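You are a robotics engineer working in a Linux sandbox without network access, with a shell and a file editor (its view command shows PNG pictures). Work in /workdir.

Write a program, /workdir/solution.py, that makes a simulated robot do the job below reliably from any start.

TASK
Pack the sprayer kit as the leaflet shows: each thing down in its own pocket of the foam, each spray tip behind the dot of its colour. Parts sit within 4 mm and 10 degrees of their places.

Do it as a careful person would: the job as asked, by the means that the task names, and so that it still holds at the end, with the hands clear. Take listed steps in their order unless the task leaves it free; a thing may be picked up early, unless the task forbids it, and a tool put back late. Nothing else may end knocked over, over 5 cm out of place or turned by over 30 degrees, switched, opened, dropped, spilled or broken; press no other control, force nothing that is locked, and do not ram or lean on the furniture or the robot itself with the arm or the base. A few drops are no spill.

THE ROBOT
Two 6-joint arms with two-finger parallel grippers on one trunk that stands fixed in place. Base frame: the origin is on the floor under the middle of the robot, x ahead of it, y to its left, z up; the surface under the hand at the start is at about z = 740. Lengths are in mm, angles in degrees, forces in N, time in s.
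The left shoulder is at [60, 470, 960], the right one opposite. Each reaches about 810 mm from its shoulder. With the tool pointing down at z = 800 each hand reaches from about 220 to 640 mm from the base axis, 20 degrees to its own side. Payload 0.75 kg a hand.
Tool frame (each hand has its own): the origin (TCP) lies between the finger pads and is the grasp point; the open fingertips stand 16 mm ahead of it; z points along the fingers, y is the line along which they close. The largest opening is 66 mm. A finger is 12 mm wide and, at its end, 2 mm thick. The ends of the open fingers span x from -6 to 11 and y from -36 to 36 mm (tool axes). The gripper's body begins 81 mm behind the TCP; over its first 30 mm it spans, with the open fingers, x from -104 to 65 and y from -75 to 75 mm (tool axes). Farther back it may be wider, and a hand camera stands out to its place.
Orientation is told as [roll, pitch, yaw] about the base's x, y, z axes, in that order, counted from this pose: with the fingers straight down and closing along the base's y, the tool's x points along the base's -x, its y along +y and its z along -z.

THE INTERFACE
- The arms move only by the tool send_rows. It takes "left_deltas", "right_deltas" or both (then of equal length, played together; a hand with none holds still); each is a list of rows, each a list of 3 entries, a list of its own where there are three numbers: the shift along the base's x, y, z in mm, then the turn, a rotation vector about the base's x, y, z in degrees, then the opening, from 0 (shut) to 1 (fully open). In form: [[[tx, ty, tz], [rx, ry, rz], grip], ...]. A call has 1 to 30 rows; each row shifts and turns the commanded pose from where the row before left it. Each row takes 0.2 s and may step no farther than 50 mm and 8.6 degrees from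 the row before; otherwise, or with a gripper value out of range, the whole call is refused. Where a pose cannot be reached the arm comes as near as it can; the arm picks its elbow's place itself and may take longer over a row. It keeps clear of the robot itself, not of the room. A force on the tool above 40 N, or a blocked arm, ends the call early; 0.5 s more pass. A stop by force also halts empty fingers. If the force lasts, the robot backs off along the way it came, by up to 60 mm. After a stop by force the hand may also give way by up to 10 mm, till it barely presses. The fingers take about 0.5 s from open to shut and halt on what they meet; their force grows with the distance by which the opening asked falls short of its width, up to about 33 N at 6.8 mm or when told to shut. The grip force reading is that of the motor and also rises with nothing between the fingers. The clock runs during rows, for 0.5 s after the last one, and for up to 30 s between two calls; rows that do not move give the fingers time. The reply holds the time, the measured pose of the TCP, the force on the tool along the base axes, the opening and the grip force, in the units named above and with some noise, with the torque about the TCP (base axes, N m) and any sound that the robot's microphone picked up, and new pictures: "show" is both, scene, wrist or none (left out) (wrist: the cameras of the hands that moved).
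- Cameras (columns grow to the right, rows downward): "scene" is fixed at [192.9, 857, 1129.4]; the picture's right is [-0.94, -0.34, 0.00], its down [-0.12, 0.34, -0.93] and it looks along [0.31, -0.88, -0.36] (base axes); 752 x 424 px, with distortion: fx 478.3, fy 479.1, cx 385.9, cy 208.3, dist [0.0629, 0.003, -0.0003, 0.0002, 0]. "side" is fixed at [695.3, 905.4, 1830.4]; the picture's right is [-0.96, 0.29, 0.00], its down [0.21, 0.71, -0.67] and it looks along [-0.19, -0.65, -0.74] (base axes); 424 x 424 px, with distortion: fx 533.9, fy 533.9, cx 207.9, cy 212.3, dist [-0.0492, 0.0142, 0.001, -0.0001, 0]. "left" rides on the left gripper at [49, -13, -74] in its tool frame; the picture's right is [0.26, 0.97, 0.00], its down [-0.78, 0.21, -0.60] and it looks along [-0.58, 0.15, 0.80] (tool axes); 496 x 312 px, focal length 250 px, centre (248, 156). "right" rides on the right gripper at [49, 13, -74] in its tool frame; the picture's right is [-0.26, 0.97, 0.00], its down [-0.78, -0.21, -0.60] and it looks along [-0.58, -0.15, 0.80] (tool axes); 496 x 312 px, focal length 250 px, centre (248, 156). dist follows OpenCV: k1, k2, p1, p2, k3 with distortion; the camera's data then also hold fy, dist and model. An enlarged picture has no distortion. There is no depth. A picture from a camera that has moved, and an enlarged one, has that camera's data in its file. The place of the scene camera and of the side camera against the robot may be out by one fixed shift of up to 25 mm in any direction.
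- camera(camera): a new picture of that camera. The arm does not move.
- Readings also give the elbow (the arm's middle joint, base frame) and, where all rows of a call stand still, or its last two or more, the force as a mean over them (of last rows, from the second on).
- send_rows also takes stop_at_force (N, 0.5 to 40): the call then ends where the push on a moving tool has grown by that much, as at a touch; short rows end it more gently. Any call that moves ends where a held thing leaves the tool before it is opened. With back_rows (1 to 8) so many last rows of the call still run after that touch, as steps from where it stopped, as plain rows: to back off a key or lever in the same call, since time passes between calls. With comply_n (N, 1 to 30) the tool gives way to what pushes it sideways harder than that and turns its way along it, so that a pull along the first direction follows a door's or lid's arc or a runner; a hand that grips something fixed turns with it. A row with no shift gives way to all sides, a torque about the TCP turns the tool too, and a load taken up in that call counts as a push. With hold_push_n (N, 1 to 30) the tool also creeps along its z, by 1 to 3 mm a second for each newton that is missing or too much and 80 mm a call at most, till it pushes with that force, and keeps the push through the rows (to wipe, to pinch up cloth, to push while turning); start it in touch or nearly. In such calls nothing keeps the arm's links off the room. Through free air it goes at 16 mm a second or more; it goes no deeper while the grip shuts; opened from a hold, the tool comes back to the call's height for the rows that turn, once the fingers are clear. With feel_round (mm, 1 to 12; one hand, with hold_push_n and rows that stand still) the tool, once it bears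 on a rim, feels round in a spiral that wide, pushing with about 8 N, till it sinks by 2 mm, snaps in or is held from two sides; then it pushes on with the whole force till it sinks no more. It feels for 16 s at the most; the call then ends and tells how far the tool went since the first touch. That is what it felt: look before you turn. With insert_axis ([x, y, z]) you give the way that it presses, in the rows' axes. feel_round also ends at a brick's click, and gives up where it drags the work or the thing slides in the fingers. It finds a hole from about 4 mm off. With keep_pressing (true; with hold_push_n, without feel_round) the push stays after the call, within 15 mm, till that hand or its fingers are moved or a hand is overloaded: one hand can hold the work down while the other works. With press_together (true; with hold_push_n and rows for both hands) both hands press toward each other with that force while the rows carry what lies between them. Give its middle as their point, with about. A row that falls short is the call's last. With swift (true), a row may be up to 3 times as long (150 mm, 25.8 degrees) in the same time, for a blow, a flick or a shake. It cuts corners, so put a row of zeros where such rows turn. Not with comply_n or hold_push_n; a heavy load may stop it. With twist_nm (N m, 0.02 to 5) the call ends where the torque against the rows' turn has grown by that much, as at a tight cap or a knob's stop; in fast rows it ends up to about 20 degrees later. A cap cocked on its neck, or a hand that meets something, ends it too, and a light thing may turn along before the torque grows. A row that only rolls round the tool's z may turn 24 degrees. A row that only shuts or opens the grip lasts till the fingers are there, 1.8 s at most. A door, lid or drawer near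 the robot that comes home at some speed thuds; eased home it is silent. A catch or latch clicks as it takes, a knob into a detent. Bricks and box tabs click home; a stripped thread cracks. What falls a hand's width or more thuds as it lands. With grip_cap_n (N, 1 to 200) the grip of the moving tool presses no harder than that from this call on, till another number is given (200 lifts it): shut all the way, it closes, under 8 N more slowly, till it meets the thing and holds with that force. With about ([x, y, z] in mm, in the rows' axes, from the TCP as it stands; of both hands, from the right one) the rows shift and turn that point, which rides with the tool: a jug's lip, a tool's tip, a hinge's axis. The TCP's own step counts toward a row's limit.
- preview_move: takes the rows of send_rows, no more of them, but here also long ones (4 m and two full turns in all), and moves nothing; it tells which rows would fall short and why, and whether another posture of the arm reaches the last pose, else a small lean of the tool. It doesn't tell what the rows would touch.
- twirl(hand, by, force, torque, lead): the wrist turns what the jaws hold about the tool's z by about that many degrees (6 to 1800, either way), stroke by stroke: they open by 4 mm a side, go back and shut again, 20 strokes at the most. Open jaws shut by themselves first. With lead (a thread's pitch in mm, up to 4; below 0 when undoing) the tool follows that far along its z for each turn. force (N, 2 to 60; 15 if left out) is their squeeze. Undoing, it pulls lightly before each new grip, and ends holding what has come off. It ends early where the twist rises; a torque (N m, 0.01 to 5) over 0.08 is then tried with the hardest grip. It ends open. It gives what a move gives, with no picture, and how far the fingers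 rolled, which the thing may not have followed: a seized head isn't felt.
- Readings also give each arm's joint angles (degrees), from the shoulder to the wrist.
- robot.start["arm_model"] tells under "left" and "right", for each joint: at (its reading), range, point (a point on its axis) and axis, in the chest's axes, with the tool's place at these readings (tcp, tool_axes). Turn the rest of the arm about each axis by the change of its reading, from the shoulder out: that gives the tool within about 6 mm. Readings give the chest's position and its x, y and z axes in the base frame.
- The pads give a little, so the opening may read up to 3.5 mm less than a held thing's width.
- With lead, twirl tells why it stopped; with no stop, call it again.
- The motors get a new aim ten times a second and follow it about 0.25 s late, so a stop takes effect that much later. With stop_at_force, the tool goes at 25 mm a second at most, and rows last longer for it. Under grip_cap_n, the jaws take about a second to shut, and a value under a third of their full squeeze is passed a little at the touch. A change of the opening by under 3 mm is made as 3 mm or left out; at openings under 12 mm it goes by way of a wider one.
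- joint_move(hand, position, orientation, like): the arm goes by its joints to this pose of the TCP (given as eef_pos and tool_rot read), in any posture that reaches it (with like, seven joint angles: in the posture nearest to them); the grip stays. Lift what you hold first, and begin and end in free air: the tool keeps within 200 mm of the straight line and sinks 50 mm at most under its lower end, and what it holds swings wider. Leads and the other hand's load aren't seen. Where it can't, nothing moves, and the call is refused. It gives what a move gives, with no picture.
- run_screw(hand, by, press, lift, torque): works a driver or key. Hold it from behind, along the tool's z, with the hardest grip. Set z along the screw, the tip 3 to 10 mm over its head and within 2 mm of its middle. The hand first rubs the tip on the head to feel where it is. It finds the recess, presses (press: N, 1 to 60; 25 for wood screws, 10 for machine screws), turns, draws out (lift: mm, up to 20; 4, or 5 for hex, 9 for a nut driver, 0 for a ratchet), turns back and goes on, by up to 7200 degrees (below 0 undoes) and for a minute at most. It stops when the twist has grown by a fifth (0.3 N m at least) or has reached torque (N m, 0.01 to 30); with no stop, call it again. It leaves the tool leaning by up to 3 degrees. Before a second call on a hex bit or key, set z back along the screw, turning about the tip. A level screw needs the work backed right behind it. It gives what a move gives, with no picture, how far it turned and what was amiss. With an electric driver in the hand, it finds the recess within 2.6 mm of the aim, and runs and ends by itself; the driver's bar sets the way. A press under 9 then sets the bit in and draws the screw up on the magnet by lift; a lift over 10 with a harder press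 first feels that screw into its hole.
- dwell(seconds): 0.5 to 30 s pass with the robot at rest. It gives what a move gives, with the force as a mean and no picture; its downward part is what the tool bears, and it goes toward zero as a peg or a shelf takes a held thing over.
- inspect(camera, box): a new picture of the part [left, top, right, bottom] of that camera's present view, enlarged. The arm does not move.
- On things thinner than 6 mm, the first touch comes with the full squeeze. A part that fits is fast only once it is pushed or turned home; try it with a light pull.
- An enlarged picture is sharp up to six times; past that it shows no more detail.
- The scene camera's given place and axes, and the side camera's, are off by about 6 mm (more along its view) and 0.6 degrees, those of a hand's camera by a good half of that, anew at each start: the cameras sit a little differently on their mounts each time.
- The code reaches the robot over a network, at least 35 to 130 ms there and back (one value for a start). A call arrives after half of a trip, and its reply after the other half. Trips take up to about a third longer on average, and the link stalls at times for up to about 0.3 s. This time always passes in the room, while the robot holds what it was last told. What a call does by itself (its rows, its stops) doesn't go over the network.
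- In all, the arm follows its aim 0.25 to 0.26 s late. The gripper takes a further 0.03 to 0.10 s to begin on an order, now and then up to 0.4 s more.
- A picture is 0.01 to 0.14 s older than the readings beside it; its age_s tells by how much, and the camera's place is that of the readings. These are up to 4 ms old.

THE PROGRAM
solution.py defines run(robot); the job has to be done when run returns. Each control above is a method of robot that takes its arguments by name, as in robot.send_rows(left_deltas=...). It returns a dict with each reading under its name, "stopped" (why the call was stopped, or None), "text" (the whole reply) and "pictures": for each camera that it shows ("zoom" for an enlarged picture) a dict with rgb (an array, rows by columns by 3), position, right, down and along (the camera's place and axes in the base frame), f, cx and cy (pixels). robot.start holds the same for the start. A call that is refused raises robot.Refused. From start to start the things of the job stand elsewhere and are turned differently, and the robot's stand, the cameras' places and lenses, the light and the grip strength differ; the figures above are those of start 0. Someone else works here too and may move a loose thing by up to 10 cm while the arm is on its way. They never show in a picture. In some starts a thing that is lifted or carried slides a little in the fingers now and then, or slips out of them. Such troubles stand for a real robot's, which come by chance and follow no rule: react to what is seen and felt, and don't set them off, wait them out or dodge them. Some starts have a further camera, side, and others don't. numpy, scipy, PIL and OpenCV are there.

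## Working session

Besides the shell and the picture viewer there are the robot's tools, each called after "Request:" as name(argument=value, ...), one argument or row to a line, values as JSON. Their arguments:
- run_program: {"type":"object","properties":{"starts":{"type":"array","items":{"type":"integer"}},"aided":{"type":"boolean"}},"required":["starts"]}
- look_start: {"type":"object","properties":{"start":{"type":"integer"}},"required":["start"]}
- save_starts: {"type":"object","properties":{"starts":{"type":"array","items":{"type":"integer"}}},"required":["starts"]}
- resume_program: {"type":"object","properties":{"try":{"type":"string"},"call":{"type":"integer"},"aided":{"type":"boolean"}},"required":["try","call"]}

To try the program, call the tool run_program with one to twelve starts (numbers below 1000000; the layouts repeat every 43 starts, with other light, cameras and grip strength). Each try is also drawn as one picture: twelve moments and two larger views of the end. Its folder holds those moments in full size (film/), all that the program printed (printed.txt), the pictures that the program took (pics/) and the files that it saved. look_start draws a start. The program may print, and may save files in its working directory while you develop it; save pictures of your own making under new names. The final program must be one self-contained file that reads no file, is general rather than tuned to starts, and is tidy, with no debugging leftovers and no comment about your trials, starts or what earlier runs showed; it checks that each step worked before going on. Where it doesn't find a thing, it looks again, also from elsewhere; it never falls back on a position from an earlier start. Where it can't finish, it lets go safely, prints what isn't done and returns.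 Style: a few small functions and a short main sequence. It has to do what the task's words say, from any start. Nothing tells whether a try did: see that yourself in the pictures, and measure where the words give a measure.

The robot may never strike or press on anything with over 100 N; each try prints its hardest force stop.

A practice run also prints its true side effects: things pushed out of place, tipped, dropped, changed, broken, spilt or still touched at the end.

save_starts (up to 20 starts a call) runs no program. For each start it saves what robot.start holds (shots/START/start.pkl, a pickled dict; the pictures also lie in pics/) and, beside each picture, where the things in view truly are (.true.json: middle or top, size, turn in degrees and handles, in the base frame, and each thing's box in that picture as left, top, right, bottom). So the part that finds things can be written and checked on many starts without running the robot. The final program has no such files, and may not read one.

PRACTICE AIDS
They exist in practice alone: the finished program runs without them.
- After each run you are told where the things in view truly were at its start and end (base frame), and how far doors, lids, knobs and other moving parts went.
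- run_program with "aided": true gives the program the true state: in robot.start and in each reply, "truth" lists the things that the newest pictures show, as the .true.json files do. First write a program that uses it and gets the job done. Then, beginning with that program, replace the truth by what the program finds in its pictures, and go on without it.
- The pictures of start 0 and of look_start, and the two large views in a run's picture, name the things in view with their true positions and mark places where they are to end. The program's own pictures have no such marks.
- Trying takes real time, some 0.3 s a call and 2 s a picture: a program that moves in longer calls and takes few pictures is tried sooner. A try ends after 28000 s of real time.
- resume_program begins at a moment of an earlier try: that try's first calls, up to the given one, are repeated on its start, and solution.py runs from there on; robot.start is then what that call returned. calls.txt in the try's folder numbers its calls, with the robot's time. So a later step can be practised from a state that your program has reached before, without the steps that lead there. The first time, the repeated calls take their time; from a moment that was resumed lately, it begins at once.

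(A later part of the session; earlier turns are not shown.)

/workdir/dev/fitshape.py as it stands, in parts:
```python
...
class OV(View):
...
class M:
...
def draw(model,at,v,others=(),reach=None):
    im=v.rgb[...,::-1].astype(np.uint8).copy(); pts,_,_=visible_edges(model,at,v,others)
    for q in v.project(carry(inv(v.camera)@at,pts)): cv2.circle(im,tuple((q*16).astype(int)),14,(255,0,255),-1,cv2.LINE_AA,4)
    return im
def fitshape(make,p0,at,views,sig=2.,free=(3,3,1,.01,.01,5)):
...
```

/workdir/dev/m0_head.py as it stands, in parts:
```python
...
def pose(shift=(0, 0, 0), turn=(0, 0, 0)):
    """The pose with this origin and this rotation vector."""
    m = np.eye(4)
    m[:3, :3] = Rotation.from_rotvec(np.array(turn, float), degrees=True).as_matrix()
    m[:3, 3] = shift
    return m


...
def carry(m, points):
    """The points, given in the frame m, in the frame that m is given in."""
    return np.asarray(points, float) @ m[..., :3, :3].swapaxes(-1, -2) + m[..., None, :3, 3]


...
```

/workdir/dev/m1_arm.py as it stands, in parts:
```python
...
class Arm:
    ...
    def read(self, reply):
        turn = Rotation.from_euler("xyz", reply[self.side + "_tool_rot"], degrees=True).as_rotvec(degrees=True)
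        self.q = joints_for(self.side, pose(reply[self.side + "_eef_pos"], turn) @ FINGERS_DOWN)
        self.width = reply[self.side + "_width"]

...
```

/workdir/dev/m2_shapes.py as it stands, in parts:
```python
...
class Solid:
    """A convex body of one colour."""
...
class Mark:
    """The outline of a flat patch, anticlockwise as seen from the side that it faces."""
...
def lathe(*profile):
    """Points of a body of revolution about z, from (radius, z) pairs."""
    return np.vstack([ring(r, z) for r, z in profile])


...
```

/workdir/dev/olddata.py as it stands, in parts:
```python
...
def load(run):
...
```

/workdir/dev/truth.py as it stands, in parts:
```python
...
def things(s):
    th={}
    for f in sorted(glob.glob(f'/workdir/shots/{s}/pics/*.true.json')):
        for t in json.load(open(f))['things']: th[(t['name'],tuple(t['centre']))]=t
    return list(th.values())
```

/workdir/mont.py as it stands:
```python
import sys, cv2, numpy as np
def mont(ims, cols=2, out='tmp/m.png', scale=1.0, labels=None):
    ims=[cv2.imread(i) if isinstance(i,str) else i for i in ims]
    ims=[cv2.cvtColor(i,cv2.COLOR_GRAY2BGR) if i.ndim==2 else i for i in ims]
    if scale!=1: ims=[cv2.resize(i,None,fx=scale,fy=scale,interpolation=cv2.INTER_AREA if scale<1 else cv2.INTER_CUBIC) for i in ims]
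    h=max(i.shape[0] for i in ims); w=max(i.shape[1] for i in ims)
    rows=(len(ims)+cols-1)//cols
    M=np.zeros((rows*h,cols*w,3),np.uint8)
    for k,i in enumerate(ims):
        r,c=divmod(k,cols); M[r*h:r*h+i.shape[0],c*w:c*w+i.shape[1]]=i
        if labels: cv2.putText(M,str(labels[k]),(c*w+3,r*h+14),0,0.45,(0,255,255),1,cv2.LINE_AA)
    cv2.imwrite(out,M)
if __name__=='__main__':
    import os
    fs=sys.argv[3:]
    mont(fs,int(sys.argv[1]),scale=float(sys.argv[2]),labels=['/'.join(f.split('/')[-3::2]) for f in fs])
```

```bash
cd /workdir; cat dev/m2_shapes.py dev/m4_vision.py
```

```text
# ---------------------------------------------------------------- shapes

# Weights on red, green and blue whose sum drops from a thing of that colour to what lies around it.
CONTRAST = {"red": (1, -1, 0), "orange": (1, -0.3, -0.7), "yellow": (0.8, 0.2, -1), "green": (0, 0.9, -1.5),
            "blue": (-0.6, -0.4, 1), "purple": (0.5, -1, 0.5), "white": (0.9, -0.8, 0.5), "grey": (0.9, -1, 0.5),
            "black": (0.4, -1.2, 0.3), "light": (0.33, 0.34, 0.33), "dark": (-0.33, -0.34, -0.33)}


class Solid:
    """A convex body of one colour."""

    def __init__(self, colour, points):
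        hull = ConvexHull(points)
        self.colour, self.points = colour, hull.points[hull.vertices]
        self.planes = np.unique(hull.equations.round(4), axis=0)

    def entry(self, eye, points, margin=0.0):
        """Where the rays from the eye (0) through the points (1) enter the body; infinite if they miss it."""
        rate = (points - eye) @ self.planes[:, :3].T
        with np.errstate(divide="ignore", invalid="ignore"):
            t = (margin - self.planes[:, 3] - self.planes[:, :3] @ eye) / rate
        enter, leave = np.where(rate < 0, t, 0).max(1), np.where(rate >= 0, t, np.inf).min(1)
        return np.where(enter < leave, enter, np.inf)


class Mark:
    """The outline of a flat patch, anticlockwise as seen from the side that it faces."""

    def __init__(self, colour, points, facing=UP):
        self.colour, self.points, self.facing = colour, np.array(points, float), np.array(facing, float)


def ring(radius, z, x=0.0, y=0.0, n=40):
    a = np.arange(n) * 2 * np.pi / n
    return np.c_[x + radius * np.cos(a), y + radius * np.sin(a), np.full(n, z)]


def lathe(*profile):
    """Points of a body of revolution about z, from (radius, z) pairs."""
    return np.vstack([ring(r, z) for r, z in profile])


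def rectangle(x0, x1, y0, y1, z):
    return np.array([(x0, y0, z), (x1, y0, z), (x1, y1, z), (x0, y1, z)], float)


def block(x0, x1, y0, y1, z0, z1, round_by=0.0):
    """Points of a box with rounded edges."""
    low, high = np.array([x0, y0, z0]) + round_by, np.array([x1, y1, z1]) - round_by
    ways = unit(np.array(list(itertools.product((1e-6, 1), repeat=3))[1:]))
    return np.vstack([np.where(np.array(s) > 0, high, low) + round_by * ways * s
                      for s in itertools.product((-1, 1), repeat=3)])


def along_x(points, z):
    """Lay a shape down so that its z axis runs along x at this height."""
    return carry(pose((0, 0, z), (0, 90, 0)), points)


def sample(outline, spacing):
    """Points along a closed outline, and its direction at each."""
    edges = np.roll(outline, -1, 0) - outline
    lengths = norm(edges, axis=1)
    ends = np.cumsum(lengths)
    at = np.arange(spacing / 2, ends[-1], min(spacing, ends[-1] / 10))
    i = np.searchsorted(ends, at)
    return outline[i] + edges[i] * (1 - (ends[i] - at) / lengths[i])[:, None], unit(edges[i])


FINGER = Solid("black", np.vstack([rectangle(-w, w, inner, outer, z) for w, inner, outer, z in (
    (6, 0, 2.5, 16.5), (24, 2.5, 21, -40), (28, 3, 24, -50), (20, 3, 25, -81))]))


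def fingers(tool, opening):
    """The two fingers, as (pose, solid) pairs."""
    return [(tool @ spin(a) @ pose((0, opening / 2, 0)), FINGER) for a in (0, 180)]


# ---------------------------------------------------------------- fitting shapes to pictures

class View:
    """A picture from a hand's camera. Its pose follows the arm's latest calibration."""

    def __init__(self, arm, picture):
        self.arm, self.opening = arm, arm.width
        self.rgb = cv2.GaussianBlur(picture["rgb"].astype(np.float32), (0, 0), 0.7)
        self.size = np.array(self.rgb.shape[1::-1])
        self.focal, self.middle = picture["f"], np.array([picture["cx"], picture["cy"]]) - 0.5
        self.q = joints_for(arm.side, camera_pose(picture) @ inv(arm.mount))

    @property
    def tool(self):
        return tool_pose(self.arm.side, self.q + self.arm.offsets)

    @property
    def camera(self):
        return self.tool @ self.arm.lens

    def project(self, seen):
        """Pixels of points given in the camera's frame."""
        return seen[..., :2] / np.maximum(seen[..., 2:], 1) * self.focal + self.middle

    def colours(self, pixels):
        pixels = pixels.astype(np.float32)
        return cv2.remap(self.rgb, pixels[..., 0], pixels[..., 1], cv2.INTER_LINEAR, borderMode=cv2.BORDER_REPLICATE)


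def visible_edges(model, at, view, others):
    """Points on the model's silhouette and marks that the view can show: (points, directions, contrasts)."""
    to_camera = inv(view.camera) @ at
    eye, found = inv(to_camera)[:3, 3], []
    for shape in model.solids + model.marks:
        if isinstance(shape, Mark):
            if unit(eye - shape.points.mean(0)) @ shape.facing < 0.2:
                continue
            outline = shape.points
        else:
            pixels = view.project(carry(to_camera, shape.points)).astype(np.float32)
            outline = shape.points[cv2.convexHull(pixels, clockwise=True, returnPoints=False)[:, 0]]
        points, ways = sample(outline, model.spacing)
        keep = np.ones(len(points), bool)
        for solid in model.solids:
            if isinstance(shape, Mark):
                keep &= solid.entry(eye, points, -0.5) > 1
            elif solid is not shape:
                keep &= solid.entry(eye, points, 0.3) > (1e9 if solid.colour == shape.colour else 1)
        found.append(np.c_[points, ways, np.tile(CONTRAST[shape.colour], (len(points), 1))][keep])
    found = np.vstack(found + [np.zeros((0, 9))])
    seen = carry(to_camera, found[:, :3])
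    pixels = view.project(seen)
    found = found[(seen[:, 2] > 20) & (pixels > 3).all(1) & (pixels < view.size - 4).all(1)]
    for (place, solid), depth in [(f, 1e9) for f in fingers(view.tool, view.opening)] + [(o, 1) for o in others]:
        to_solid = inv(place) @ at
        found = found[solid.entry(carry(to_solid, [eye])[0], carry(to_solid, found[:, :3]), 0.8) > depth]
    return found[:, :3], found[:, 3:6], found[:, 6:]


def match_edges(model, at, view, others, reach):
    """Look across each visible edge, as far as reach, for its step in colour.

    Gives the edge points and, for each, the plane through the camera in which the step lies."""
    points, ways, contrasts = visible_edges(model, at, view, others)
    if not len(points):
        return points, np.zeros((0, 4)), np.zeros(0)
    camera = view.camera
    seen = carry(inv(camera) @ at, points)
    pixels = view.project(seen)
    along = unit(view.project(carry(inv(camera) @ at, points + 0.1 * ways)) - pixels)
    out = along[:, ::-1] * [-1, 1]
    pixel = seen[:, 2] / view.focal
    span = np.maximum(reach / pixel, 2)[:, None]
    steps = np.arange(-int(span.max()) - 3, int(span.max()) + 4)
    line = pixels[:, None] + steps[:, None] * out[:, None]
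    profile = sum(view.colours(line + side * along[:, None]) for side in (-1.5, 0, 1.5)) / 3
    level = (profile * contrasts[:, None]).sum(2)
    drop = (level[:, :-4] + level[:, 1:-3] - level[:, 3:-1] - level[:, 4:]) / 2
    slope = norm(profile[:, 1:-3] - profile[:, 3:-1], axis=2)
    strength = np.sqrt(np.maximum(drop, 0) * slope)
    steps, rows = steps[2:-2], np.arange(len(points))
    best = np.clip((np.minimum(strength, 40 + strength / 4) * np.maximum(1.5 - 0.5 * (steps / span) ** 2, 0)
                    * (abs(steps) <= span)).argmax(1), 1, len(steps) - 2)
    a, b, c = (strength[rows, best + k] for k in (-1, 0, 1))
    hit = pixels + out * (steps[best] + np.clip(0.5 * (a - c) / np.minimum(a - 2 * b + c, -1e-6), -1, 1))[:, None]
    ray = np.c_[(hit - view.middle) / view.focal, np.ones(len(hit))]
    normal = unit(np.cross(ray, np.c_[along, np.zeros(len(hit))])) @ camera[:3, :3].T
    planes = np.c_[normal, -normal @ camera[:3, 3]]
    planes[b < 4] = np.nan
    return points, planes, pixel


class Fit:
    """The pose at which a model's edges agree best with some views.

    slack tells how far the guess may be out (three shifts, three turns, along axes and about the pivot).
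    quality is the share of the visible edge points that lie on an edge in the pictures, count their number."""

    def __init__(self, model, guess, views, slack, reaches, others=(), axes=None, pivot=None):
        frame = np.eye(4) if axes is None else axes.copy()
        frame[:3, 3] = carry(guess, [model.middle])[0] if pivot is None else pivot
        change, prior = np.zeros(6), np.diag(1 / np.square(slack))
        self.pose = guess
        for reach in reaches:
            points, planes, pixel = map(np.concatenate, zip(*(
                match_edges(model, self.pose, view, others, reach) for view in views)))
            seen, ok = len(points), np.isfinite(planes[:, 0])
            points, planes, blur = points[ok], planes[ok], np.hypot(0.12, 0.4 * pixel[ok])
            for tolerance in reach / np.array([2, 3, 4, 5]):
                placed = carry(self.pose, points)
                miss = (placed * planes[:, :3]).sum(1) + planes[:, 3]
                normal = planes[:, :3] @ frame[:3, :3]
                slopes = np.c_[normal, np.radians(np.cross(carry(inv(frame), placed) - change[:3], normal))]
                weight = 1 / (1 + (miss / np.maximum(tolerance, 2 * blur)) ** 2) ** 2 / blur ** 2
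                weighted = slopes.T * weight * min(1, 40 / max(len(miss), 1))
                self.certainty = weighted @ slopes
                change -= np.linalg.solve(self.certainty + prior, weighted @ miss + prior @ change)
                self.pose = frame @ pose(change[:3], change[3:]) @ inv(frame) @ guess
        self.count = int((abs(miss) < 3 * blur).sum())
        self.quality, self.change = self.count / max(seen, 20), change
```

```bash
cd /workdir; cat dev/olddata.py dev/truth.py dev/base0.py dev/fitshape.py
```

```text
"calibrated cameras for the early logs"
import sys; sys.path.insert(0,'/workdir/dev')
import u, boxfit, pickle, os
exec(open('/workdir/dev/m0_head.py').read()); exec(open('/workdir/dev/m1_arm.py').read())
np.set_printoptions(precision=2,suppress=True,linewidth=170)
def load(run):
    L=u.loadlog(run); G=u.tagged(L); st=L[0][2]
    class R: start=st
    arms={s:Arm(R,s) for s in SHOULDER}
    t=[t for t in st['truth'] if t['name']=='kit box'][0]; B=pose([*t['centre'][:2],740],[0,0,t['yaw']])
    for g in G: g['q']=joints_for(g['side'],camera_pose(g['pics'][0])@inv(arms[g['side']].mount)); g['w']=g['read'][g['side']+'_width']
    fn=f'/workdir/tmp/old_{run}.pkl'
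    if not os.path.exists(fn):
        O=[]
        for g in G:
            if g.get('tag','box')=='box' and g['w']>64:
                M,fr,n,C=boxfit.findbox(g,B)
                if fr>.75: O.append((g,M))
        def res(x):
            r=[]
            for g,M in O:
                y=x[:12] if g['side']=='left' else x[12:24]
                C=tool_pose(g['side'],g['q']+y[:6])@arms[g['side']].mount@pose(y[6:9],y[9:12]); D=inv(B@pose(x[24:27],(0,0,x[27])))@C@M
                r.append(np.r_[D[:3,3],turn_of(D)*4])
            return np.r_[np.ravel(r),x*np.r_[[.1]*6,[.1]*3,[.5]*3,[.1]*6,[.1]*3,[.5]*3,.1,.1,.1,.1]]
        r=least_squares(res,np.zeros(28),loss='soft_l1'); print(run,len(O),r.x,r.fun[:-28].reshape(-1,6).std(0)); pickle.dump(r.x,open(fn,'wb'))
    x=pickle.load(open(fn,'rb'))
    for g in G:
        y=x[:12] if g['side']=='left' else x[12:24]
        g['lens']=arms[g['side']].mount@pose(y[6:9],y[9:12]); g['tool']=tool_pose(g['side'],g['q']+y[:6]); g['cam']=g['tool']@g['lens']
    return L,G,B@pose(x[24:27],(0,0,x[27]))
import json,glob,numpy as np
def things(s):
    th={}
    for f in sorted(glob.glob(f'/workdir/shots/{s}/pics/*.true.json')):
        for t in json.load(open(f))['things']: th[(t['name'],tuple(t['centre']))]=t
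    return list(th.values())
import numpy as np, pickle, time, cv2
from scipy.spatial.transform import Rotation as Rot
DOWN=np.diag([-1.,1.,-1.])
def rv(v): return Rot.from_rotvec(np.radians(np.asarray(v,float))).as_matrix()
def rvec(R): return np.degrees(Rot.from_matrix(R).as_rotvec())
def rpy(r): return Rot.from_euler('xyz',r,degrees=True).as_matrix()@DOWN
SH={'left':np.array([60,470,960.]),'right':np.array([60,-470,960.])}
def orient(az,tilt,spin=0):
    "tool leaning outward by tilt along azimuth az; spin about its own axis"
    return rv([0,0,az])@rv([0,-tilt,0])@rv([0,0,spin])@DOWN
def azim(side,p): return np.degrees(np.arctan2(p[1]-SH[side][1],p[0]-SH[side][0]))
class Log:
    def __init__(s,robot): s.r=robot; s.L=[('start',{},robot.start)]; s.start=robot.start; s.Refused=robot.Refused
    def __getattr__(s,n):
        def f(**k):
            r=getattr(s.r,n)(**k); s.L.append((n,k,r)); return r
        return f
    def note(s,tag,x): s.L.append(('note',tag,x))
    def save(s): pickle.dump(s.L,open('log.pkl','wb'))
class Arm:
    def __init__(s,robot,side):
        s.robot=robot; s.side=side; s.read(robot.start); s.cp,s.cR=s.p.copy(),s.R.copy(); s.g=1.
    def read(s,r):
        s.r=r; s.p=np.array(r[s.side+'_eef_pos']); s.R=rpy(r[s.side+'_tool_rot']); s.q=np.array(r[s.side+'_joint angles']); s.w=r[s.side+'_width']; s.f=np.array(r[s.side+'_ft_force'])
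    def move(s,p=None,R=None,g=None,step=40,turn=8,hold=0,**k):
        p=s.cp if p is None else np.array(p,float); R=s.cR if R is None else R
        if g is not None: s.g=g
        d=p-s.cp; w=rvec(R@s.cR.T)
        n=int(max(1,np.ceil(np.linalg.norm(d)/step),np.ceil(np.linalg.norm(w)/turn)))
        rows=[[(d/n).tolist(),(w/n).tolist(),s.g]]*n+[[[0,0,0],[0,0,0],s.g]]*hold
        for i in range(0,len(rows),30):
            r=s.robot.send_rows(**{s.side+'_deltas':rows[i:i+30]},**k); s.read(r)
            if r['stopped']: print('STOPPED',r['stopped']); break
        s.cp,s.cR=p,R
        return r
    def err(s): return np.round(s.p-s.cp,1),np.round(rvec(s.R@s.cR.T),1)
SG={'left':-1,'right':1}
def Rz(a): return rv([0,0,a])
def Ry(a): return rv([0,a,0])
def fk(side,q):
    s=SG[side]; A=Rz(s*q[0]); w=SH[side]+A@(Ry(q[1])@[60,0,300]+Ry(q[1]+q[2])@[0,0,300])
    R=A@Ry(q[1]+q[2])@Rz(s*q[3])@Ry(q[4])@Rz(s*q[5]); return w+199.7*R[:,2],R
def ik(side,p,R):
    s=SG[side]; w=p-199.7*R[:,2]-SH[side]; az=np.degrees(np.arctan2(w[1],w[0])); r=np.hypot(w[0],w[1]); d=np.linalg.norm(w); a=np.hypot(60,300); off=np.degrees(np.arctan2(60,300))
    c=(d*d-a*a-9e4)/(600*a)
    if abs(c)>1: return None
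    e=np.arccos(c); q1=np.degrees(np.arctan2(r,w[2])-np.arctan2(300*np.sin(e),a+300*np.cos(e)))-off; q2=np.degrees(e)+off
    W=(Rz(az)@Ry(q1+q2)).T@R; q3,q4,q5=Rot.from_matrix(W).as_euler('ZYZ',degrees=True)
    return np.array([s*az,q1,q2,s*q3,q4,s*q5])
def okq(q): return q is not None and abs(q[0])<120 and -60<q[1]<66 and 25<q[2]<165 and abs(q[3])<80 and 10<q[4]<120 and abs(q[5])<168
def jmove(A,q1,hold=2):
    q0=ik(A.side,A.cp,A.cR); n=int(max(abs(q1-q0)*[1.6,1.6,1.6,1.5,1.5,1.5])/7)+2; rows=[]
    for t in np.linspace(0,1,n+1)[1:]:
        p,R=fk(A.side,q0+(q1-q0)*t); rows.append([(p-A.cp).tolist(),rvec(R@A.cR.T).tolist(),A.g]); A.cp,A.cR=p,R
    sc=max(max(np.linalg.norm(r[0])/49,np.linalg.norm(r[1])/8.5) for r in rows)
    if sc>1: rows=[[(np.array(r[0])/2).tolist(),(np.array(r[1])/2).tolist(),r[2]] for r in rows for _ in(0,1)]
    rows+=[[[0,0,0],[0,0,0],A.g]]*hold
    for i in range(0,len(rows),30):
        r=A.robot.send_rows(**{A.side+'_deltas':rows[i:i+30]}); A.read(r)
        if r['stopped']: print('STOPPED',r['stopped'])
def zoomat(robot,side,pic,P,half):
    d=np.array(P)-pic['position']; u=pic['cx']+pic['f']*(d@pic['right'])/(d@pic['along']); v=pic['cy']+pic['f']*(d@pic['down'])/(d@pic['along'])
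    h,w=pic['rgb'].shape[:2]; s=max(half*pic['f']/(d@pic['along']),h/12)
    b=[int(np.clip(u-s,0,w-20)),int(np.clip(v-s,0,h-20)),int(np.clip(u+s,20,w)),int(np.clip(v+s,20,h))]
    return robot.inspect(camera=side,box=b)
exec(open('dev/olddata.py').read())
for m in('m2_shapes','m4_vision'): exec(open(f'dev/{m}.py').read())
from mont import mont
class OV(View):
    def __init__(s,g,p):
        s.opening=g['w']; s.rgb=cv2.GaussianBlur(p['rgb'].astype(np.float32),(0,0),.7); s.size=np.array([496,312]); s.focal=p['f']; s.middle=np.array([p['cx'],p['cy']])-.5; s._t=g['tool']; s._c=g['cam']
    tool=property(lambda s:s._t); camera=property(lambda s:s._c)
class M:
    def __init__(s,solids,marks=(),spacing=1.5): s.solids=list(solids); s.marks=list(marks); s.spacing=spacing; p=np.vstack([a.points for a in solids]); s.middle=(p.min(0)+p.max(0))/2
def draw(model,at,v,others=(),reach=None):
    im=v.rgb[...,::-1].astype(np.uint8).copy(); pts,_,_=visible_edges(model,at,v,others)
    for q in v.project(carry(inv(v.camera)@at,pts)): cv2.circle(im,tuple((q*16).astype(int)),14,(255,0,255),-1,cv2.LINE_AA,4)
    return im
def fitshape(make,p0,at,views,sig=2.,free=(3,3,1,.01,.01,5)):
    p=np.array(p0,float); at=Fit(make(p),at,views,free,(8,5,3,2)).pose
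    def ev(p,reach,ats):
        m=make(p); c=0
        for v,a in zip(views,ats):
            pts,pl,px=match_edges(m,a,v,(),reach); miss=(carry(a,pts)*pl[:,:3]).sum(1)+pl[:,3]; miss=np.nan_to_num(miss,nan=9); yield pts,miss,px
    for it,reach in enumerate((2,1.5,1,1,.7,.7)):
        m=make(p); at=Fit(m,at,views,(3,3,.3,free[3],free[4],5),(2,1)).pose
        ats=[Fit(m,at,[v],(.4,.4,.2,.1,.1,.2),(1.5,1)).pose for v in views]
        # measured edge pixels stay fixed while the shape varies
        data=[]
        for v,a in zip(views,ats):
            pts,pl,px=match_edges(m,a,v,(),reach); ok=np.isfinite(pl[:,0]); X=carry(a,pts[ok]); pl=pl[ok]; X=X-pl[:,:3]*((X*pl[:,:3]).sum(1)+pl[:,3])[:,None]
            data.append((v.project(carry(inv(v.camera),X)),px[ok]))
        def dist(m):
            R=[]
            for v,a,(q,px) in zip(views,ats,data):
                D=[]
                for sh in m.solids+m.marks:
                    pp=v.project(carry(inv(v.camera)@a,sh.points)).astype(np.float32); pp=cv2.convexHull(pp)
                    D.append([cv2.pointPolygonTest(pp,(float(x),float(y)),True) for x,y in q])
                R.append(np.array(D).reshape(len(D),-1)*px)
            return np.hstack(R)
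        D=dist(m); w=abs(D).argmin(0); i=np.arange(D.shape[1]); r=D[w,i]
        J=np.array([(dist(make(p+.05*e))[w,i]-r)/.05 for e in np.eye(len(p))]).T
        W=1/(1+(r/(reach/3))**2)**2; p=p-np.linalg.solve(J.T@(J*W[:,None])+np.eye(len(p))*.3,J.T@(W*r))
    print(' params',p,'med',np.median(abs(r)).round(3),'pose',at[:3,3],turn_of(at),'q',np.array([Fit(m,a,[v],(.4,.4,.2,.1,.1,.2),(1,)).quality for v,a in zip(views,ats)]))
    return make(p),ats
def screw(x,y,z,r): return Mark('dark',ring(r,z,x,y,16))
if __name__=='__main__':
    L,G,B=load('006'); ims=[]
    def go(name,idx,make,p0,yaw=0,show=(0,2),**k):
        if len(sys.argv)>1 and name not in sys.argv: return
        t=G[idx[0]]['tag']; views=[OV(G[i],G[i]['pics'][-1]) for i in idx]; print(name,t['centre'],t['yaw'])
        m,ats=fitshape(make,p0,pose([*t['centre'][:2],740],(0,0,t['yaw']+yaw)),views,**k)
        for j in show: ims.append(draw(m,ats[j],views[j]))
    tip=lambda c:lambda p:M([Solid(c,lathe((p[0],0),(p[0],p[1]),(p[2],p[3])))],[Mark('light',ring(p[2],p[3])),Mark('dark',ring(p[4],p[3]))],1)
    go('tip',range(71,76),tip('red'),(9,23,5,31,1.7),show=(2,))
    go('tip',range(76,80),tip('green'),(9,23,5,31,1.7),show=(1,))
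    go('tip',range(80,85),tip('grey'),(9,23,5,31,1.7),show=(1,))
    go('filter',range(90,95),lambda p:M([Solid('orange',lathe((p[0]-p[1],0),(p[0],p[1]),(p[0],p[2]-p[1]),(p[0]-p[1],p[2])))],[Mark('light',ring(p[0]-p[1],p[2]))],1),(9,1,32),show=(1,))
    go('cup',range(61,66),lambda p:M([Solid('blue',lathe((p[0],0),(p[1],p[2])))],[Mark('light',ring(p[1],p[2])),Mark('dark',ring(p[3],p[2]))]),(18.5,18.5,42,17),show=(1,))
    go('funnel',range(57,61),lambda p:M([Solid('yellow',lathe((p[0],0),(p[0],p[1]),(p[2],p[3]))),Solid('yellow',lathe((p[2],p[3]),(p[4],p[5])))],[Mark('dark',ring(p[6],p[5]))]),(25,7,5.5,26,4,44,3),show=(2,))
    go('adaptor',range(66,71),lambda p:M([Solid('black',block(-p[0],p[0],-p[1],p[1],0,p[2],p[3]))],[Mark('light',rectangle(-p[4],p[4],-p[5],p[5],p[2]))]),(13,20,42,2,2.5,6),show=(1,))
    go('battery',range(53,57),lambda p:M([Solid('purple',along_x(lathe((p[0]-p[2],-p[1]),(p[0],p[2]-p[1]),(p[0],p[1]-p[2]),(p[0]-p[2],p[1])),p[0]))]),(9,32.5,.8),show=(1,))
    go('brush',range(31,36),lambda p:M([Solid('orange',block(-p[0],p[1],-p[2],p[2],0,p[3],p[4])),Solid('white',block(p[1],p[5],-p[6],p[6],p[7],p[8],p[9]))]),(45,22,6,16,2,45,5,1,15,2),show=(3,))
    go('bottle',range(21,26),lambda p:M([Solid('white',block(-p[0],p[0],-p[1],p[2],0,p[3],p[4])),Solid('blue',carry(pose((0,0,p[3]/2),(-90,0,0)),lathe((p[5],p[2]),(p[5],p[6]))))],spacing=3),(22,49,31,44,4,14,49),show=(3,))
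    go('bottle',range(26,31),lambda p:M([Solid('white',block(-p[0],p[0],-p[1],p[2],0,p[3],p[4])),Solid('blue',carry(pose((0,0,p[3]/2),(-90,0,0)),lathe((p[5],p[2]),(p[5],p[6]))))],spacing=3),(22,49,31,44,4,14,49),show=(3,))
    def hank(p):
        a=np.arange(32)*np.pi/16; se=lambda k,z:np.c_[(p[0]-k)*np.sign(np.cos(a))*abs(np.cos(a))**p[7],(p[1]-k)*np.sign(np.sin(a))*abs(np.sin(a))**p[7],0*a+z]
        return M([Solid('black',np.vstack([se(p[3],0),se(0,p[3]),se(0,p[2]-p[3]),se(p[3],p[2])])),Solid('white',block(-p[4],p[4],-p[5],p[5],0,p[6],1))],[Mark('light',rectangle(-p[4],p[4],-p[5],p[5],p[6]))])
    go('hank',range(36,41),hank,(34,12,18,2,9,12,18,1),show=(0,))
    mont(ims,4,scale=.95)
```

```bash
cd /workdir; cat mont.py; cat dev/u.py | head -60; cat dev/boxfit.py; ls runs; ls start0/pics; cat start0/pics/000_scene.true.json 2>/dev/null | head -5; python3 -c "
import sys; sys.path.insert(0,'dev')
from truth import things
for t in things(0): print({k:v for k,v in t.items() if k!='box'})
"
```

```text
import sys, cv2, numpy as np
def mont(ims, cols=2, out='tmp/m.png', scale=1.0, labels=None):
    ims=[cv2.imread(i) if isinstance(i,str) else i for i in ims]
    ims=[cv2.cvtColor(i,cv2.COLOR_GRAY2BGR) if i.ndim==2 else i for i in ims]
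    if scale!=1: ims=[cv2.resize(i,None,fx=scale,fy=scale,interpolation=cv2.INTER_AREA if scale<1 else cv2.INTER_CUBIC) for i in ims]
    h=max(i.shape[0] for i in ims); w=max(i.shape[1] for i in ims)
    rows=(len(ims)+cols-1)//cols
    M=np.zeros((rows*h,cols*w,3),np.uint8)
    for k,i in enumerate(ims):
        r,c=divmod(k,cols); M[r*h:r*h+i.shape[0],c*w:c*w+i.shape[1]]=i
        if labels: cv2.putText(M,str(labels[k]),(c*w+3,r*h+14),0,0.45,(0,255,255),1,cv2.LINE_AA)
    cv2.imwrite(out,M)
if __name__=='__main__':
    import os
    fs=sys.argv[3:]
    mont(fs,int(sys.argv[1]),scale=float(sys.argv[2]),labels=['/'.join(f.split('/')[-3::2]) for f in fs])
import numpy as np, pickle, cv2, glob, sys
sys.path.insert(0,'/workdir')
from mont import mont
from scipy.spatial.transform import Rotation as Rot
from scipy.optimize import least_squares
from scipy.ndimage import map_coordinates
np.set_printoptions(precision=2,suppress=True,linewidth=170)
def rv(v): return Rot.from_rotvec(np.radians(np.asarray(v,float))).as_matrix()
def rvec(R): return np.degrees(Rot.from_matrix(R).as_rotvec())
def T(p=(0,0,0),R=np.eye(3)):
    M=np.eye(4); M[:3,:3]=R; M[:3,3]=p; return M
def camT(pic):
    R=np.array([pic['right'],pic['down'],pic['along']]).T; u,_,v=np.linalg.svd(R); return T(pic['position'],u@v)
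def ap(M,P): return np.asarray(P)@M[:3,:3].T+M[:3,3]
def proj(pic,Pc): return Pc[...,:2]/Pc[...,2:]*pic['f']+[pic['cx']-.5,pic['cy']-.5]
inv=np.linalg.inv
def loadlog(run): return pickle.load(open(glob.glob(f'/workdir/runs/{run}*/log.pkl')[0],'rb'))
def groups(L):
    G=[];last=L[0][2]
    for n,k,r in L[1:]:
        if n=='note': continue
        if 'time_s' in r and any(s+'_eef_pos' in r for s in('left','right')): last=r
        if n=='camera': G.append(dict(side=k['camera'],read=last,pics=[r['pictures'][k['camera']]]))
        if n=='inspect' and G: G[-1]['pics'].append(r['pictures']['zoom'])
    return G
def rect(pics,M,z,s=4,lim=(-190,190,-145,145)):
    X,Y=np.meshgrid(np.arange(lim[0],lim[1],1/s),np.arange(lim[3],lim[2],-1/s)); P=ap(M,np.dstack([X,Y,0*X+z]))
    out=np.zeros(X.shape+(3,),np.uint8)
    for p in pics:
        q=proj(p,P).astype(np.float32); h,w=p['rgb'].shape[:2]; im=cv2.remap(p['rgb'][...,::-1].copy(),q[...,0],q[...,1],cv2.INTER_CUBIC); ok=(q>1).all(-1)&(q[...,0]<w-2)&(q[...,1]<h-2)&(P[...,2]>0); out[ok]=im[ok]
    return out
def grid(im,s,lim,step=10):
    im=im.copy()
    for x in range(int(np.ceil(lim[0]/step))*step,int(lim[1]),step):
        u=int((x-lim[0])*s)
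        for y in range(int(np.ceil(lim[2]/step))*step,int(lim[3]),step):
            v=int((lim[3]-y)*s); cv2.circle(im,(u,v),1,(0,255,255),-1)
        if x%(2*step)==0: cv2.putText(im,str(x),(u-8,12),0,0.4,(0,0,255),1)
    for y in range(int(np.ceil(lim[2]/step))*step,int(lim[3]),step):
        if y%(2*step)==0: cv2.putText(im,str(y),(0,int((lim[3]-y)*s)+4),0,0.4,(0,0,255),1)
    return im
def tagged(L):
    G=groups(L); tags=[x for n,k,x in L if n=='note' and k=='view']
    for g,t in zip(G,tags): g['tag']=t
    return G
from u import *
Z=38.
def _model():
    P=[];N=[];S=[]
    def poly(a,z,sg=1):
        a=np.array(a,float)
        for p,q in zip(a,np.roll(a,-1,0)):
            Ln=np.hypot(*(q-p)); d=(q-p)/Ln; m=max(2,int(Ln/3.5)); t=1.5+(np.arange(m)+.5)/m*(Ln-3)
            P.append(np.c_[p+np.outer(t,d),np.full(m,z)]); N.append(np.tile([d[1],-d[0],0],(m,1))); S.append(np.full(m,sg))
    R=lambda x,y,a,b:[(x-a/2,y-b/2),(x+a/2,y-b/2),(x+a/2,y+b/2),(x-a/2,y+b/2)]
    for r in((-110,-103,92,14),(-8,-103,67,19.9),(85,-103,70,26.1),(148,28,28.1,42.1)): poly(R(*r),Z)
    for x in(-12,50): poly([(x-23,-78),(x+23,-78),(x+23,4),(x+15.3,4),(x+15.3,22.4),(x-15.3,22.4),(x-15.3,4),(x-23,4)],Z)
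    poly([(-163.1,49.1),(-144.3,49.1),(-144.3,-70.3),(-50.5,-70.3),(-50.5,49.1),(-6.3,49.1),(-6.3,37.2),(26.3,37.2),(26.3,49.1),(63.4,49.1),(63.4,116.9),(-163.1,116.9)],Z)
    poly(R(0,0,358,268),65,-1); poly(R(0,0,352,261.8),Z)
    for x,y,r in((125,88,25.95),(102,30,19.45),(94,-18,9.82),(124,-18,9.82),(154,-18,9.82),(105,-62,9.82),(145,-62,9.82)):
        m=int(r*2)+6; a=np.arange(m)*2*np.pi/m; n=np.c_[np.cos(a),np.sin(a),0*a]; P.append(n*r+[x,y,Z]); N.append(n); S.append(np.full(m,1))
    return np.vstack(P),np.vstack(N),np.concatenate(S)
P,N,S=_model()
FM={'right':[np.array([(0,205),(162,105),(185,140),(158,312),(0,312)]),np.array([(318,65),(496,65),(496,312),(402,312),(318,105)])]}
FM['left']=[np.c_[495-a[:,0],a[:,1]] for a in FM['right']]
MASK={}
for s in FM: MASK[s]=cv2.fillPoly(np.zeros((312,496),np.uint8),FM[s],1)
def match(pic,full,side,M,w):
    if 'g' not in pic: pic['g']=cv2.GaussianBlur(pic['rgb'].astype(np.float32).mean(2),(0,0),0.7)
    g=pic['g']
    Pc=ap(M,P); u=proj(pic,Pc); Tn=np.cross([0,0,1],N); t=proj(pic,ap(M,P+.1*Tn))-u; t/=np.linalg.norm(t,axis=1)[:,None]; n=np.c_[t[:,1],-t[:,0]]
    n*=np.sign(((proj(pic,ap(M,P+.1*N))-u)*n).sum(1))[:,None]
    m=MASK[side]; uf=np.clip(proj(full,Pc),0,[495,311]).astype(int)
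    cam=inv(M)[:3,3]; k=(65-P[:,2])/(cam[2]-P[:,2]); h=P+k[:,None]*(cam-P); vis=((abs(h[:,0])<175)&(abs(h[:,1])<130))|(P[:,2]>60)
    ok=(Pc[:,2]>20)&(u>w+2).all(1)&(u<np.array([494,310])-w).all(1)&(m[uf[:,1],uf[:,0]]==0)&vis
    I=np.where(ok)[0]; u,n,t=u[I],n[I],t[I]
    s=np.arange(-w-1,w+1.01,.5); pr=0
    for o in(-1,0,1):
        q=u[:,None]+s[None,:,None]*n[:,None]+o*t[:,None]; pr=pr+map_coordinates(g,[q[...,1],q[...,0]],order=1,mode='nearest')/3
    d=(pr[:,2:]-pr[:,:-2])*S[I,None]; ss=s[1:-1]; j=np.clip(d.argmax(1),1,len(ss)-2); r=np.arange(len(u))
    a,b,c=d[r,j-1],d[r,j],d[r,j+1]; off=ss[j]+.5*np.clip(.5*(a-c)/np.minimum(a-2*b+c,-1e-6),-1,1)
    ok=(b>4)&(abs(off)<w)
    return I[ok],(u+off[:,None]*n)[ok],n[ok],len(I)
def fit(g,M,ws,pics):
    for w in ws:
        mt=[(p,*match(p,g['pics'][0],g['side'],M,w)) for p in pics]
        for it in range(4):
            J=[];r=[]
            for p,i,q,n,_ in mt:
                X=ap(M,P[i]); r.append(((q-proj(p,X))*n).sum(1)); a=np.c_[n,-(n*X[:,:2]).sum(1)/X[:,2]]*(p['f']/X[:,2:]); J.append(np.c_[a,np.radians(np.cross(X,a))])
            J=np.vstack(J);r=np.concatenate(r); W=1/(1+(r/(w/(3+it)))**2)**2; H=J.T@(J*W[:,None])+np.eye(6)*1e-3
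            x=np.linalg.solve(H,J.T@(W*r)); M=T(x[:3],rv(x[3:]))@M
    return M,(abs(r)<.7).sum()/max(sum(m[-1] for m in mt),1),(abs(r)<.7).sum(),np.linalg.inv(H)
def findbox(g,B):
    M0=inv(camT(g['pics'][0]))@B
    c=[fit(g,T(R=rv([a,b,0]))@M0,(10,6,3,2),g['pics'][:1]) for a in(0,-3,3) for b in(0,-3,3)]
    return fit(g,max(c,key=lambda a:a[2])[0],(3,2,2),g['pics'])
if __name__=='__main__':
    for run in sys.argv[1:]:
        L=loadlog(run); G=groups(L); t=[t for t in L[0][2]['truth'] if t['name']=='kit box'][0]; B=T([*t['centre'][:2],740],rv([0,0,t['yaw']])); out=[]
        for g in G:
            if g['read'][g['side']+'_width']<64: continue
            M,fr,n,C=findbox(g,B); out.append(dict(side=g['side'],read={k:v for k,v in g['read'].items() if k not in('pictures','truth')},cam=camT(g['pics'][0]),M=M,fr=fr,n=n,C=C))
        print(run,np.array([o['fr'] for o in out]))
        pickle.dump((B,out),open(f'tmp/cal_{run}.pkl','wb'))
002_start1
003_start0
004_start2
005_start1
005_start2
005_start5
006_start3
007_start0
008_start0
009_start0
010_start0
011_start0
012_start0
013_start0
014_start0
014_start7
015_start0
016_start0
000_left.json
000_left.png
000_right.json
000_right.png
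000_scene.json
000_scene.png
000_side.json
000_side.png
{'name': 'kit box', 'centre': [547.0, -60.0, 772.0], 'size': [358.0, 268.0, 64.0], 'yaw': -93.0, 'tilt': 0, 'foot_top_z': [740.0, 804.0]}
{'name': 'cordless sprayer', 'centre': [619.0, 277.0, 764.0], 'size': [222.0, 185.0, 54.0], 'yaw': -92.0, 'tilt': 3, 'foot_top_z': [733.0, 796.0]}
{'name': 'refill bottle', 'centre': [559.0, 225.0, 762.0], 'size': [44.0, 98.0, 44.0], 'yaw': -91.0, 'tilt': 0, 'foot_top_z': [740.0, 784.0]}
{'name': 'refill bottle', 'centre': [437.0, 178.0, 762.0], 'size': [44.0, 98.0, 44.0], 'yaw': -94.0, 'tilt': 0, 'foot_top_z': [740.0, 784.0]}
{'name': 'cleaning brush', 'centre': [414.0, 431.0, 748.0], 'size': [90.0, 12.0, 16.0], 'yaw': -43.0, 'tilt': 0, 'foot_top_z': [740.0, 756.0]}
{'name': 'spare battery', 'centre': [616.0, -283.0, 749.0], 'size': [65.0, 18.0, 18.0], 'yaw': -21.0, 'tilt': 0, 'foot_top_z': [740.0, 758.0]}
{'name': 'banded cable hank', 'centre': [427.0, 291.0, 749.0], 'size': [68.0, 24.0, 18.0], 'yaw': 113.0, 'tilt': 0, 'foot_top_z': [740.0, 758.0]}
{'name': 'small funnel', 'centre': [686.0, -536.0, 762.0], 'size': [50.0, 50.0, 44.0], 'yaw': 39.0, 'tilt': 0, 'foot_top_z': [740.0, 784.0]}
{'name': 'dosing cup', 'centre': [581.0, -620.0, 761.0], 'size': [37.0, 37.0, 42.0], 'yaw': 8.0, 'tilt': 0, 'foot_top_z': [740.0, 782.0]}
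{'name': 'charging adaptor', 'centre': [602.0, -446.0, 761.0], 'size': [26.0, 40.0, 42.0], 'yaw': 17.0, 'tilt': 0, 'foot_top_z': [740.0, 782.0]}
{'name': 'spray tip', 'centre': [515.0, -412.0, 755.0], 'size': [18.0, 18.0, 31.0], 'yaw': -61.0, 'tilt': 0, 'foot_top_z': [740.0, 771.0]}
{'name': 'spray tip', 'centre': [510.0, -362.0, 755.0], 'size': [18.0, 18.0, 31.0], 'yaw': -106.0, 'tilt': 0, 'foot_top_z': [740.0, 771.0]}
{'name': 'spray tip', 'centre': [547.0, -291.0, 755.0], 'size': [18.0, 18.0, 31.0], 'yaw': 32.0, 'tilt': 0, 'foot_top_z': [740.0, 771.0]}
{'name': 'spare filter', 'centre': [354.0, -545.0, 756.0], 'size': [18.0, 18.0, 32.0], 'yaw': 91.0, 'tilt': 0, 'foot_top_z': [740.0, 772.0]}
{'name': 'spare filter', 'centre': [613.0, -373.0, 756.0], 'size': [18.0, 18.0, 32.0], 'yaw': -116.0, 'tilt': 0, 'foot_top_z': [740.0, 772.0]}
{'name': 'kitting board', 'centre': [428.0, -410.0, 746.0], 'size': [220.0, 105.0, 13.0], 'yaw': -90.0, 'tilt': 0, 'foot_top_z': [740.0, 753.0]}
```

View /workdir/start0/pics/000_scene.png

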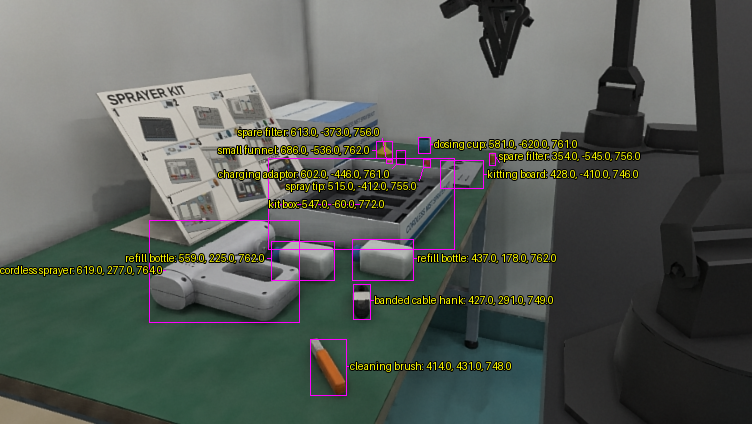

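```bash
cd /workdir; cat > dev/v1.py <<'E'
exec(open('dev/fitshape.py').read().split("if __name__")[0])
L,G,B=load('006')
print(G[12]['tag'])
ims=[G[i]['pics'][0]['rgb'][...,::-1] for i in range(12,21)]
print([len(G[i]['pics']) for i in range(12,21)])
mont(ims,3,scale=1,labels=list(range(12,21)))
E
python3 dev/v1.py
```

```text
{'name': 'cordless sprayer', 'centre': [521.0, 282.0, 764.0], 'size': [222.0, 185.0, 54.0], 'yaw': -93.0, 'tilt': 3, 'foot_top_z': [733.0, 796.0]}
[2, 2, 2, 2, 2, 2, 2, 2, 2]
```

View /workdir/tmp/m.png

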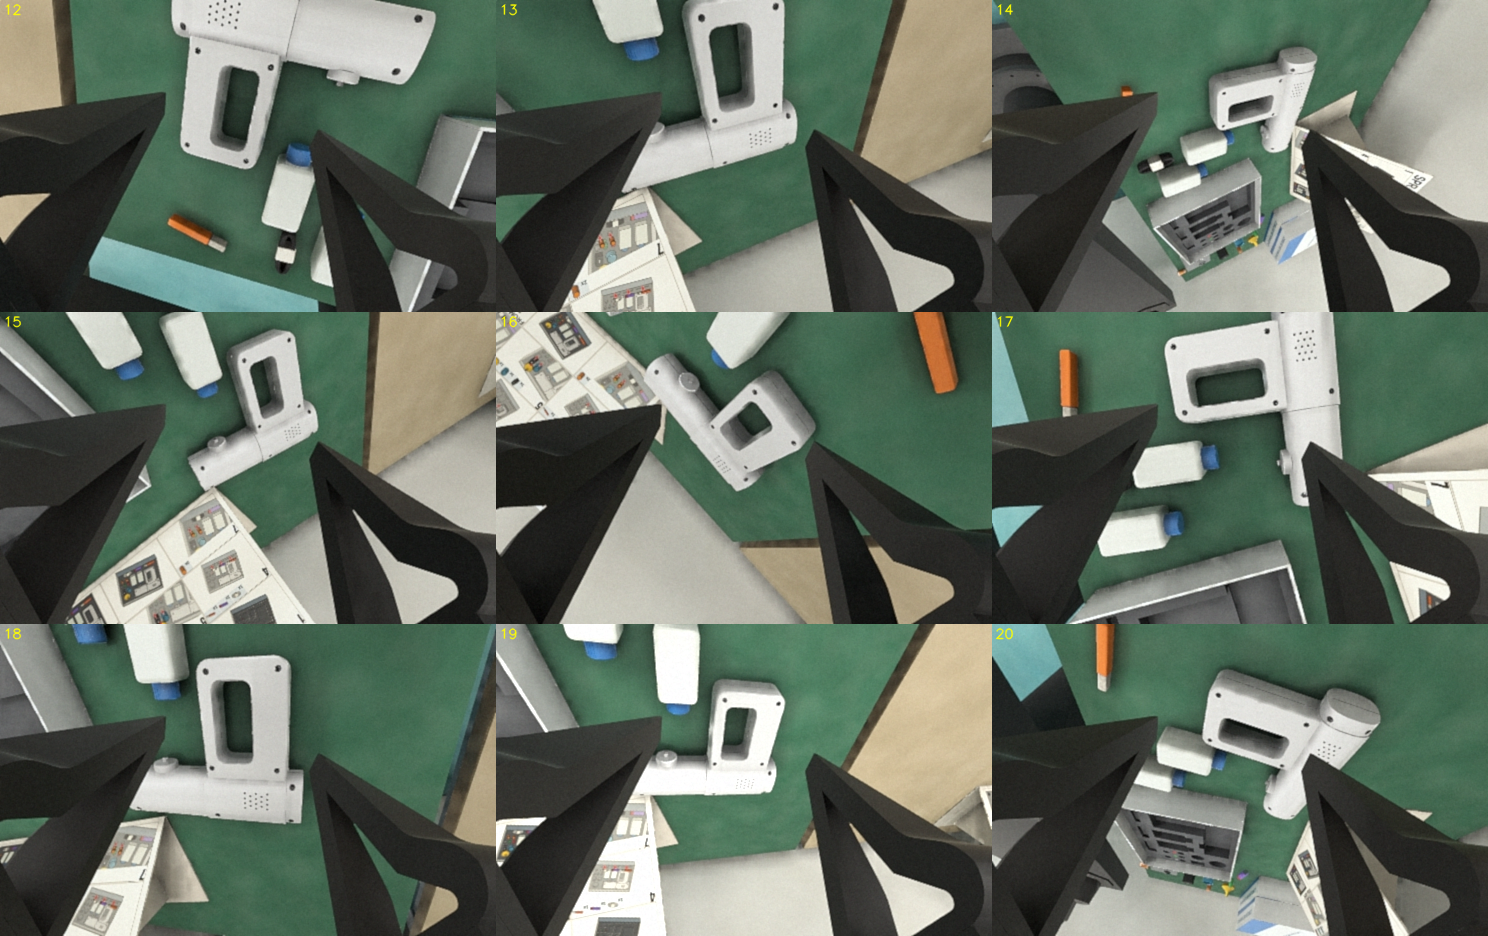

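```bash
cd /workdir; cat > dev/v2.py <<'E'
exec(open('dev/fitshape.py').read().split("if __name__")[0])
L,G,B=load('006')
t=G[12]['tag']
def oval(x,a,b,e=1,y=59.5,z=27):
    t=np.arange(32)*np.pi/16; return np.c_[0*t+x,y+a*np.sign(np.cos(t))*abs(np.cos(t))**e,z+b*np.sign(np.sin(t))*abs(np.sin(t))**e]
def rr(x0,x1,y0,y1,z,r):
    return np.vstack([np.c_[cx+r*np.cos(a),cy+r*np.sin(a),0*a+z] for k,(cx,cy) in enumerate(((x1-r,y1-r),(x0+r,y1-r),(x0+r,y0+r),(x1-r,y0+r))) for a in [(k+np.linspace(0,1,5))*np.pi/2]])
def make(p):
    x0,x1,x2,a0,b0,a1,b1,a2,b2,h0,h1,h2,hz,r,kx,ky,kr,o0,o1,o2,o3,e,yy=p
    return M([Solid('white',np.vstack([oval(x0,a0-2,b0-2,e,yy),oval(x0+2,a0,b0,e,yy),oval(x1,a0,b0,e,yy)])),Solid('white',np.vstack([oval(x1,a1,b1,e,yy),oval(x2,a2,b2,e,yy)])),
      Solid('white',np.vstack([rr(h0+2,h1-2,h2+2,35,27-hz,r-2),rr(h0,h1,h2,35,29-hz,r),rr(h0,h1,h2,35,25+hz,r),rr(h0+2,h1-2,h2+2,35,27+hz,r-2)])),
      Solid('white',carry(pose((kx,0,27),(-90,0,0)),lathe((kr,ky),(kr,35))))],[Mark('dark',rr(o0,o1,o2,o3,27+hz,5))],3)
p0=(-111,5,111,33,27,32,26,30,25,-93.5,-1.6,-92.5,20,10,60,16,14,-64,-28,-72,0,.9,59.5)
views=[OV(G[i],G[i]['pics'][-1]) for i in range(12,21)]
at=pose([*t['centre'][:2],764],(0,0,t['yaw']))@pose(turn=(2.6,0,0))@pose((0,0,-27))
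m,ats=fitshape(make,p0,at,views,free=(5,5,2,1,1,3))
pickle.dump(ats,open('tmp/spr.pkl','wb'))
ims=[draw(m,a,v) for a,v in zip(ats,views)]
mont(ims,3,scale=1)
E
python3 dev/v2.py
```

```text
 params [-111.05    4.69  110.58   32.73   26.16   31.26   24.75   30.02   24.69  -92.79   -2.13  -92.59   20.08   12.45   60.13   16.49   13.98  -63.48  -28.9   -72.86   -0.3
    0.79   59.17] med 0.202 pose [522.35 282.37 739.91] [  2.53  -2.83 -92.11] q [0.68 0.67 0.21 0.67 0.7  0.72 0.83 0.71 0.68]
```

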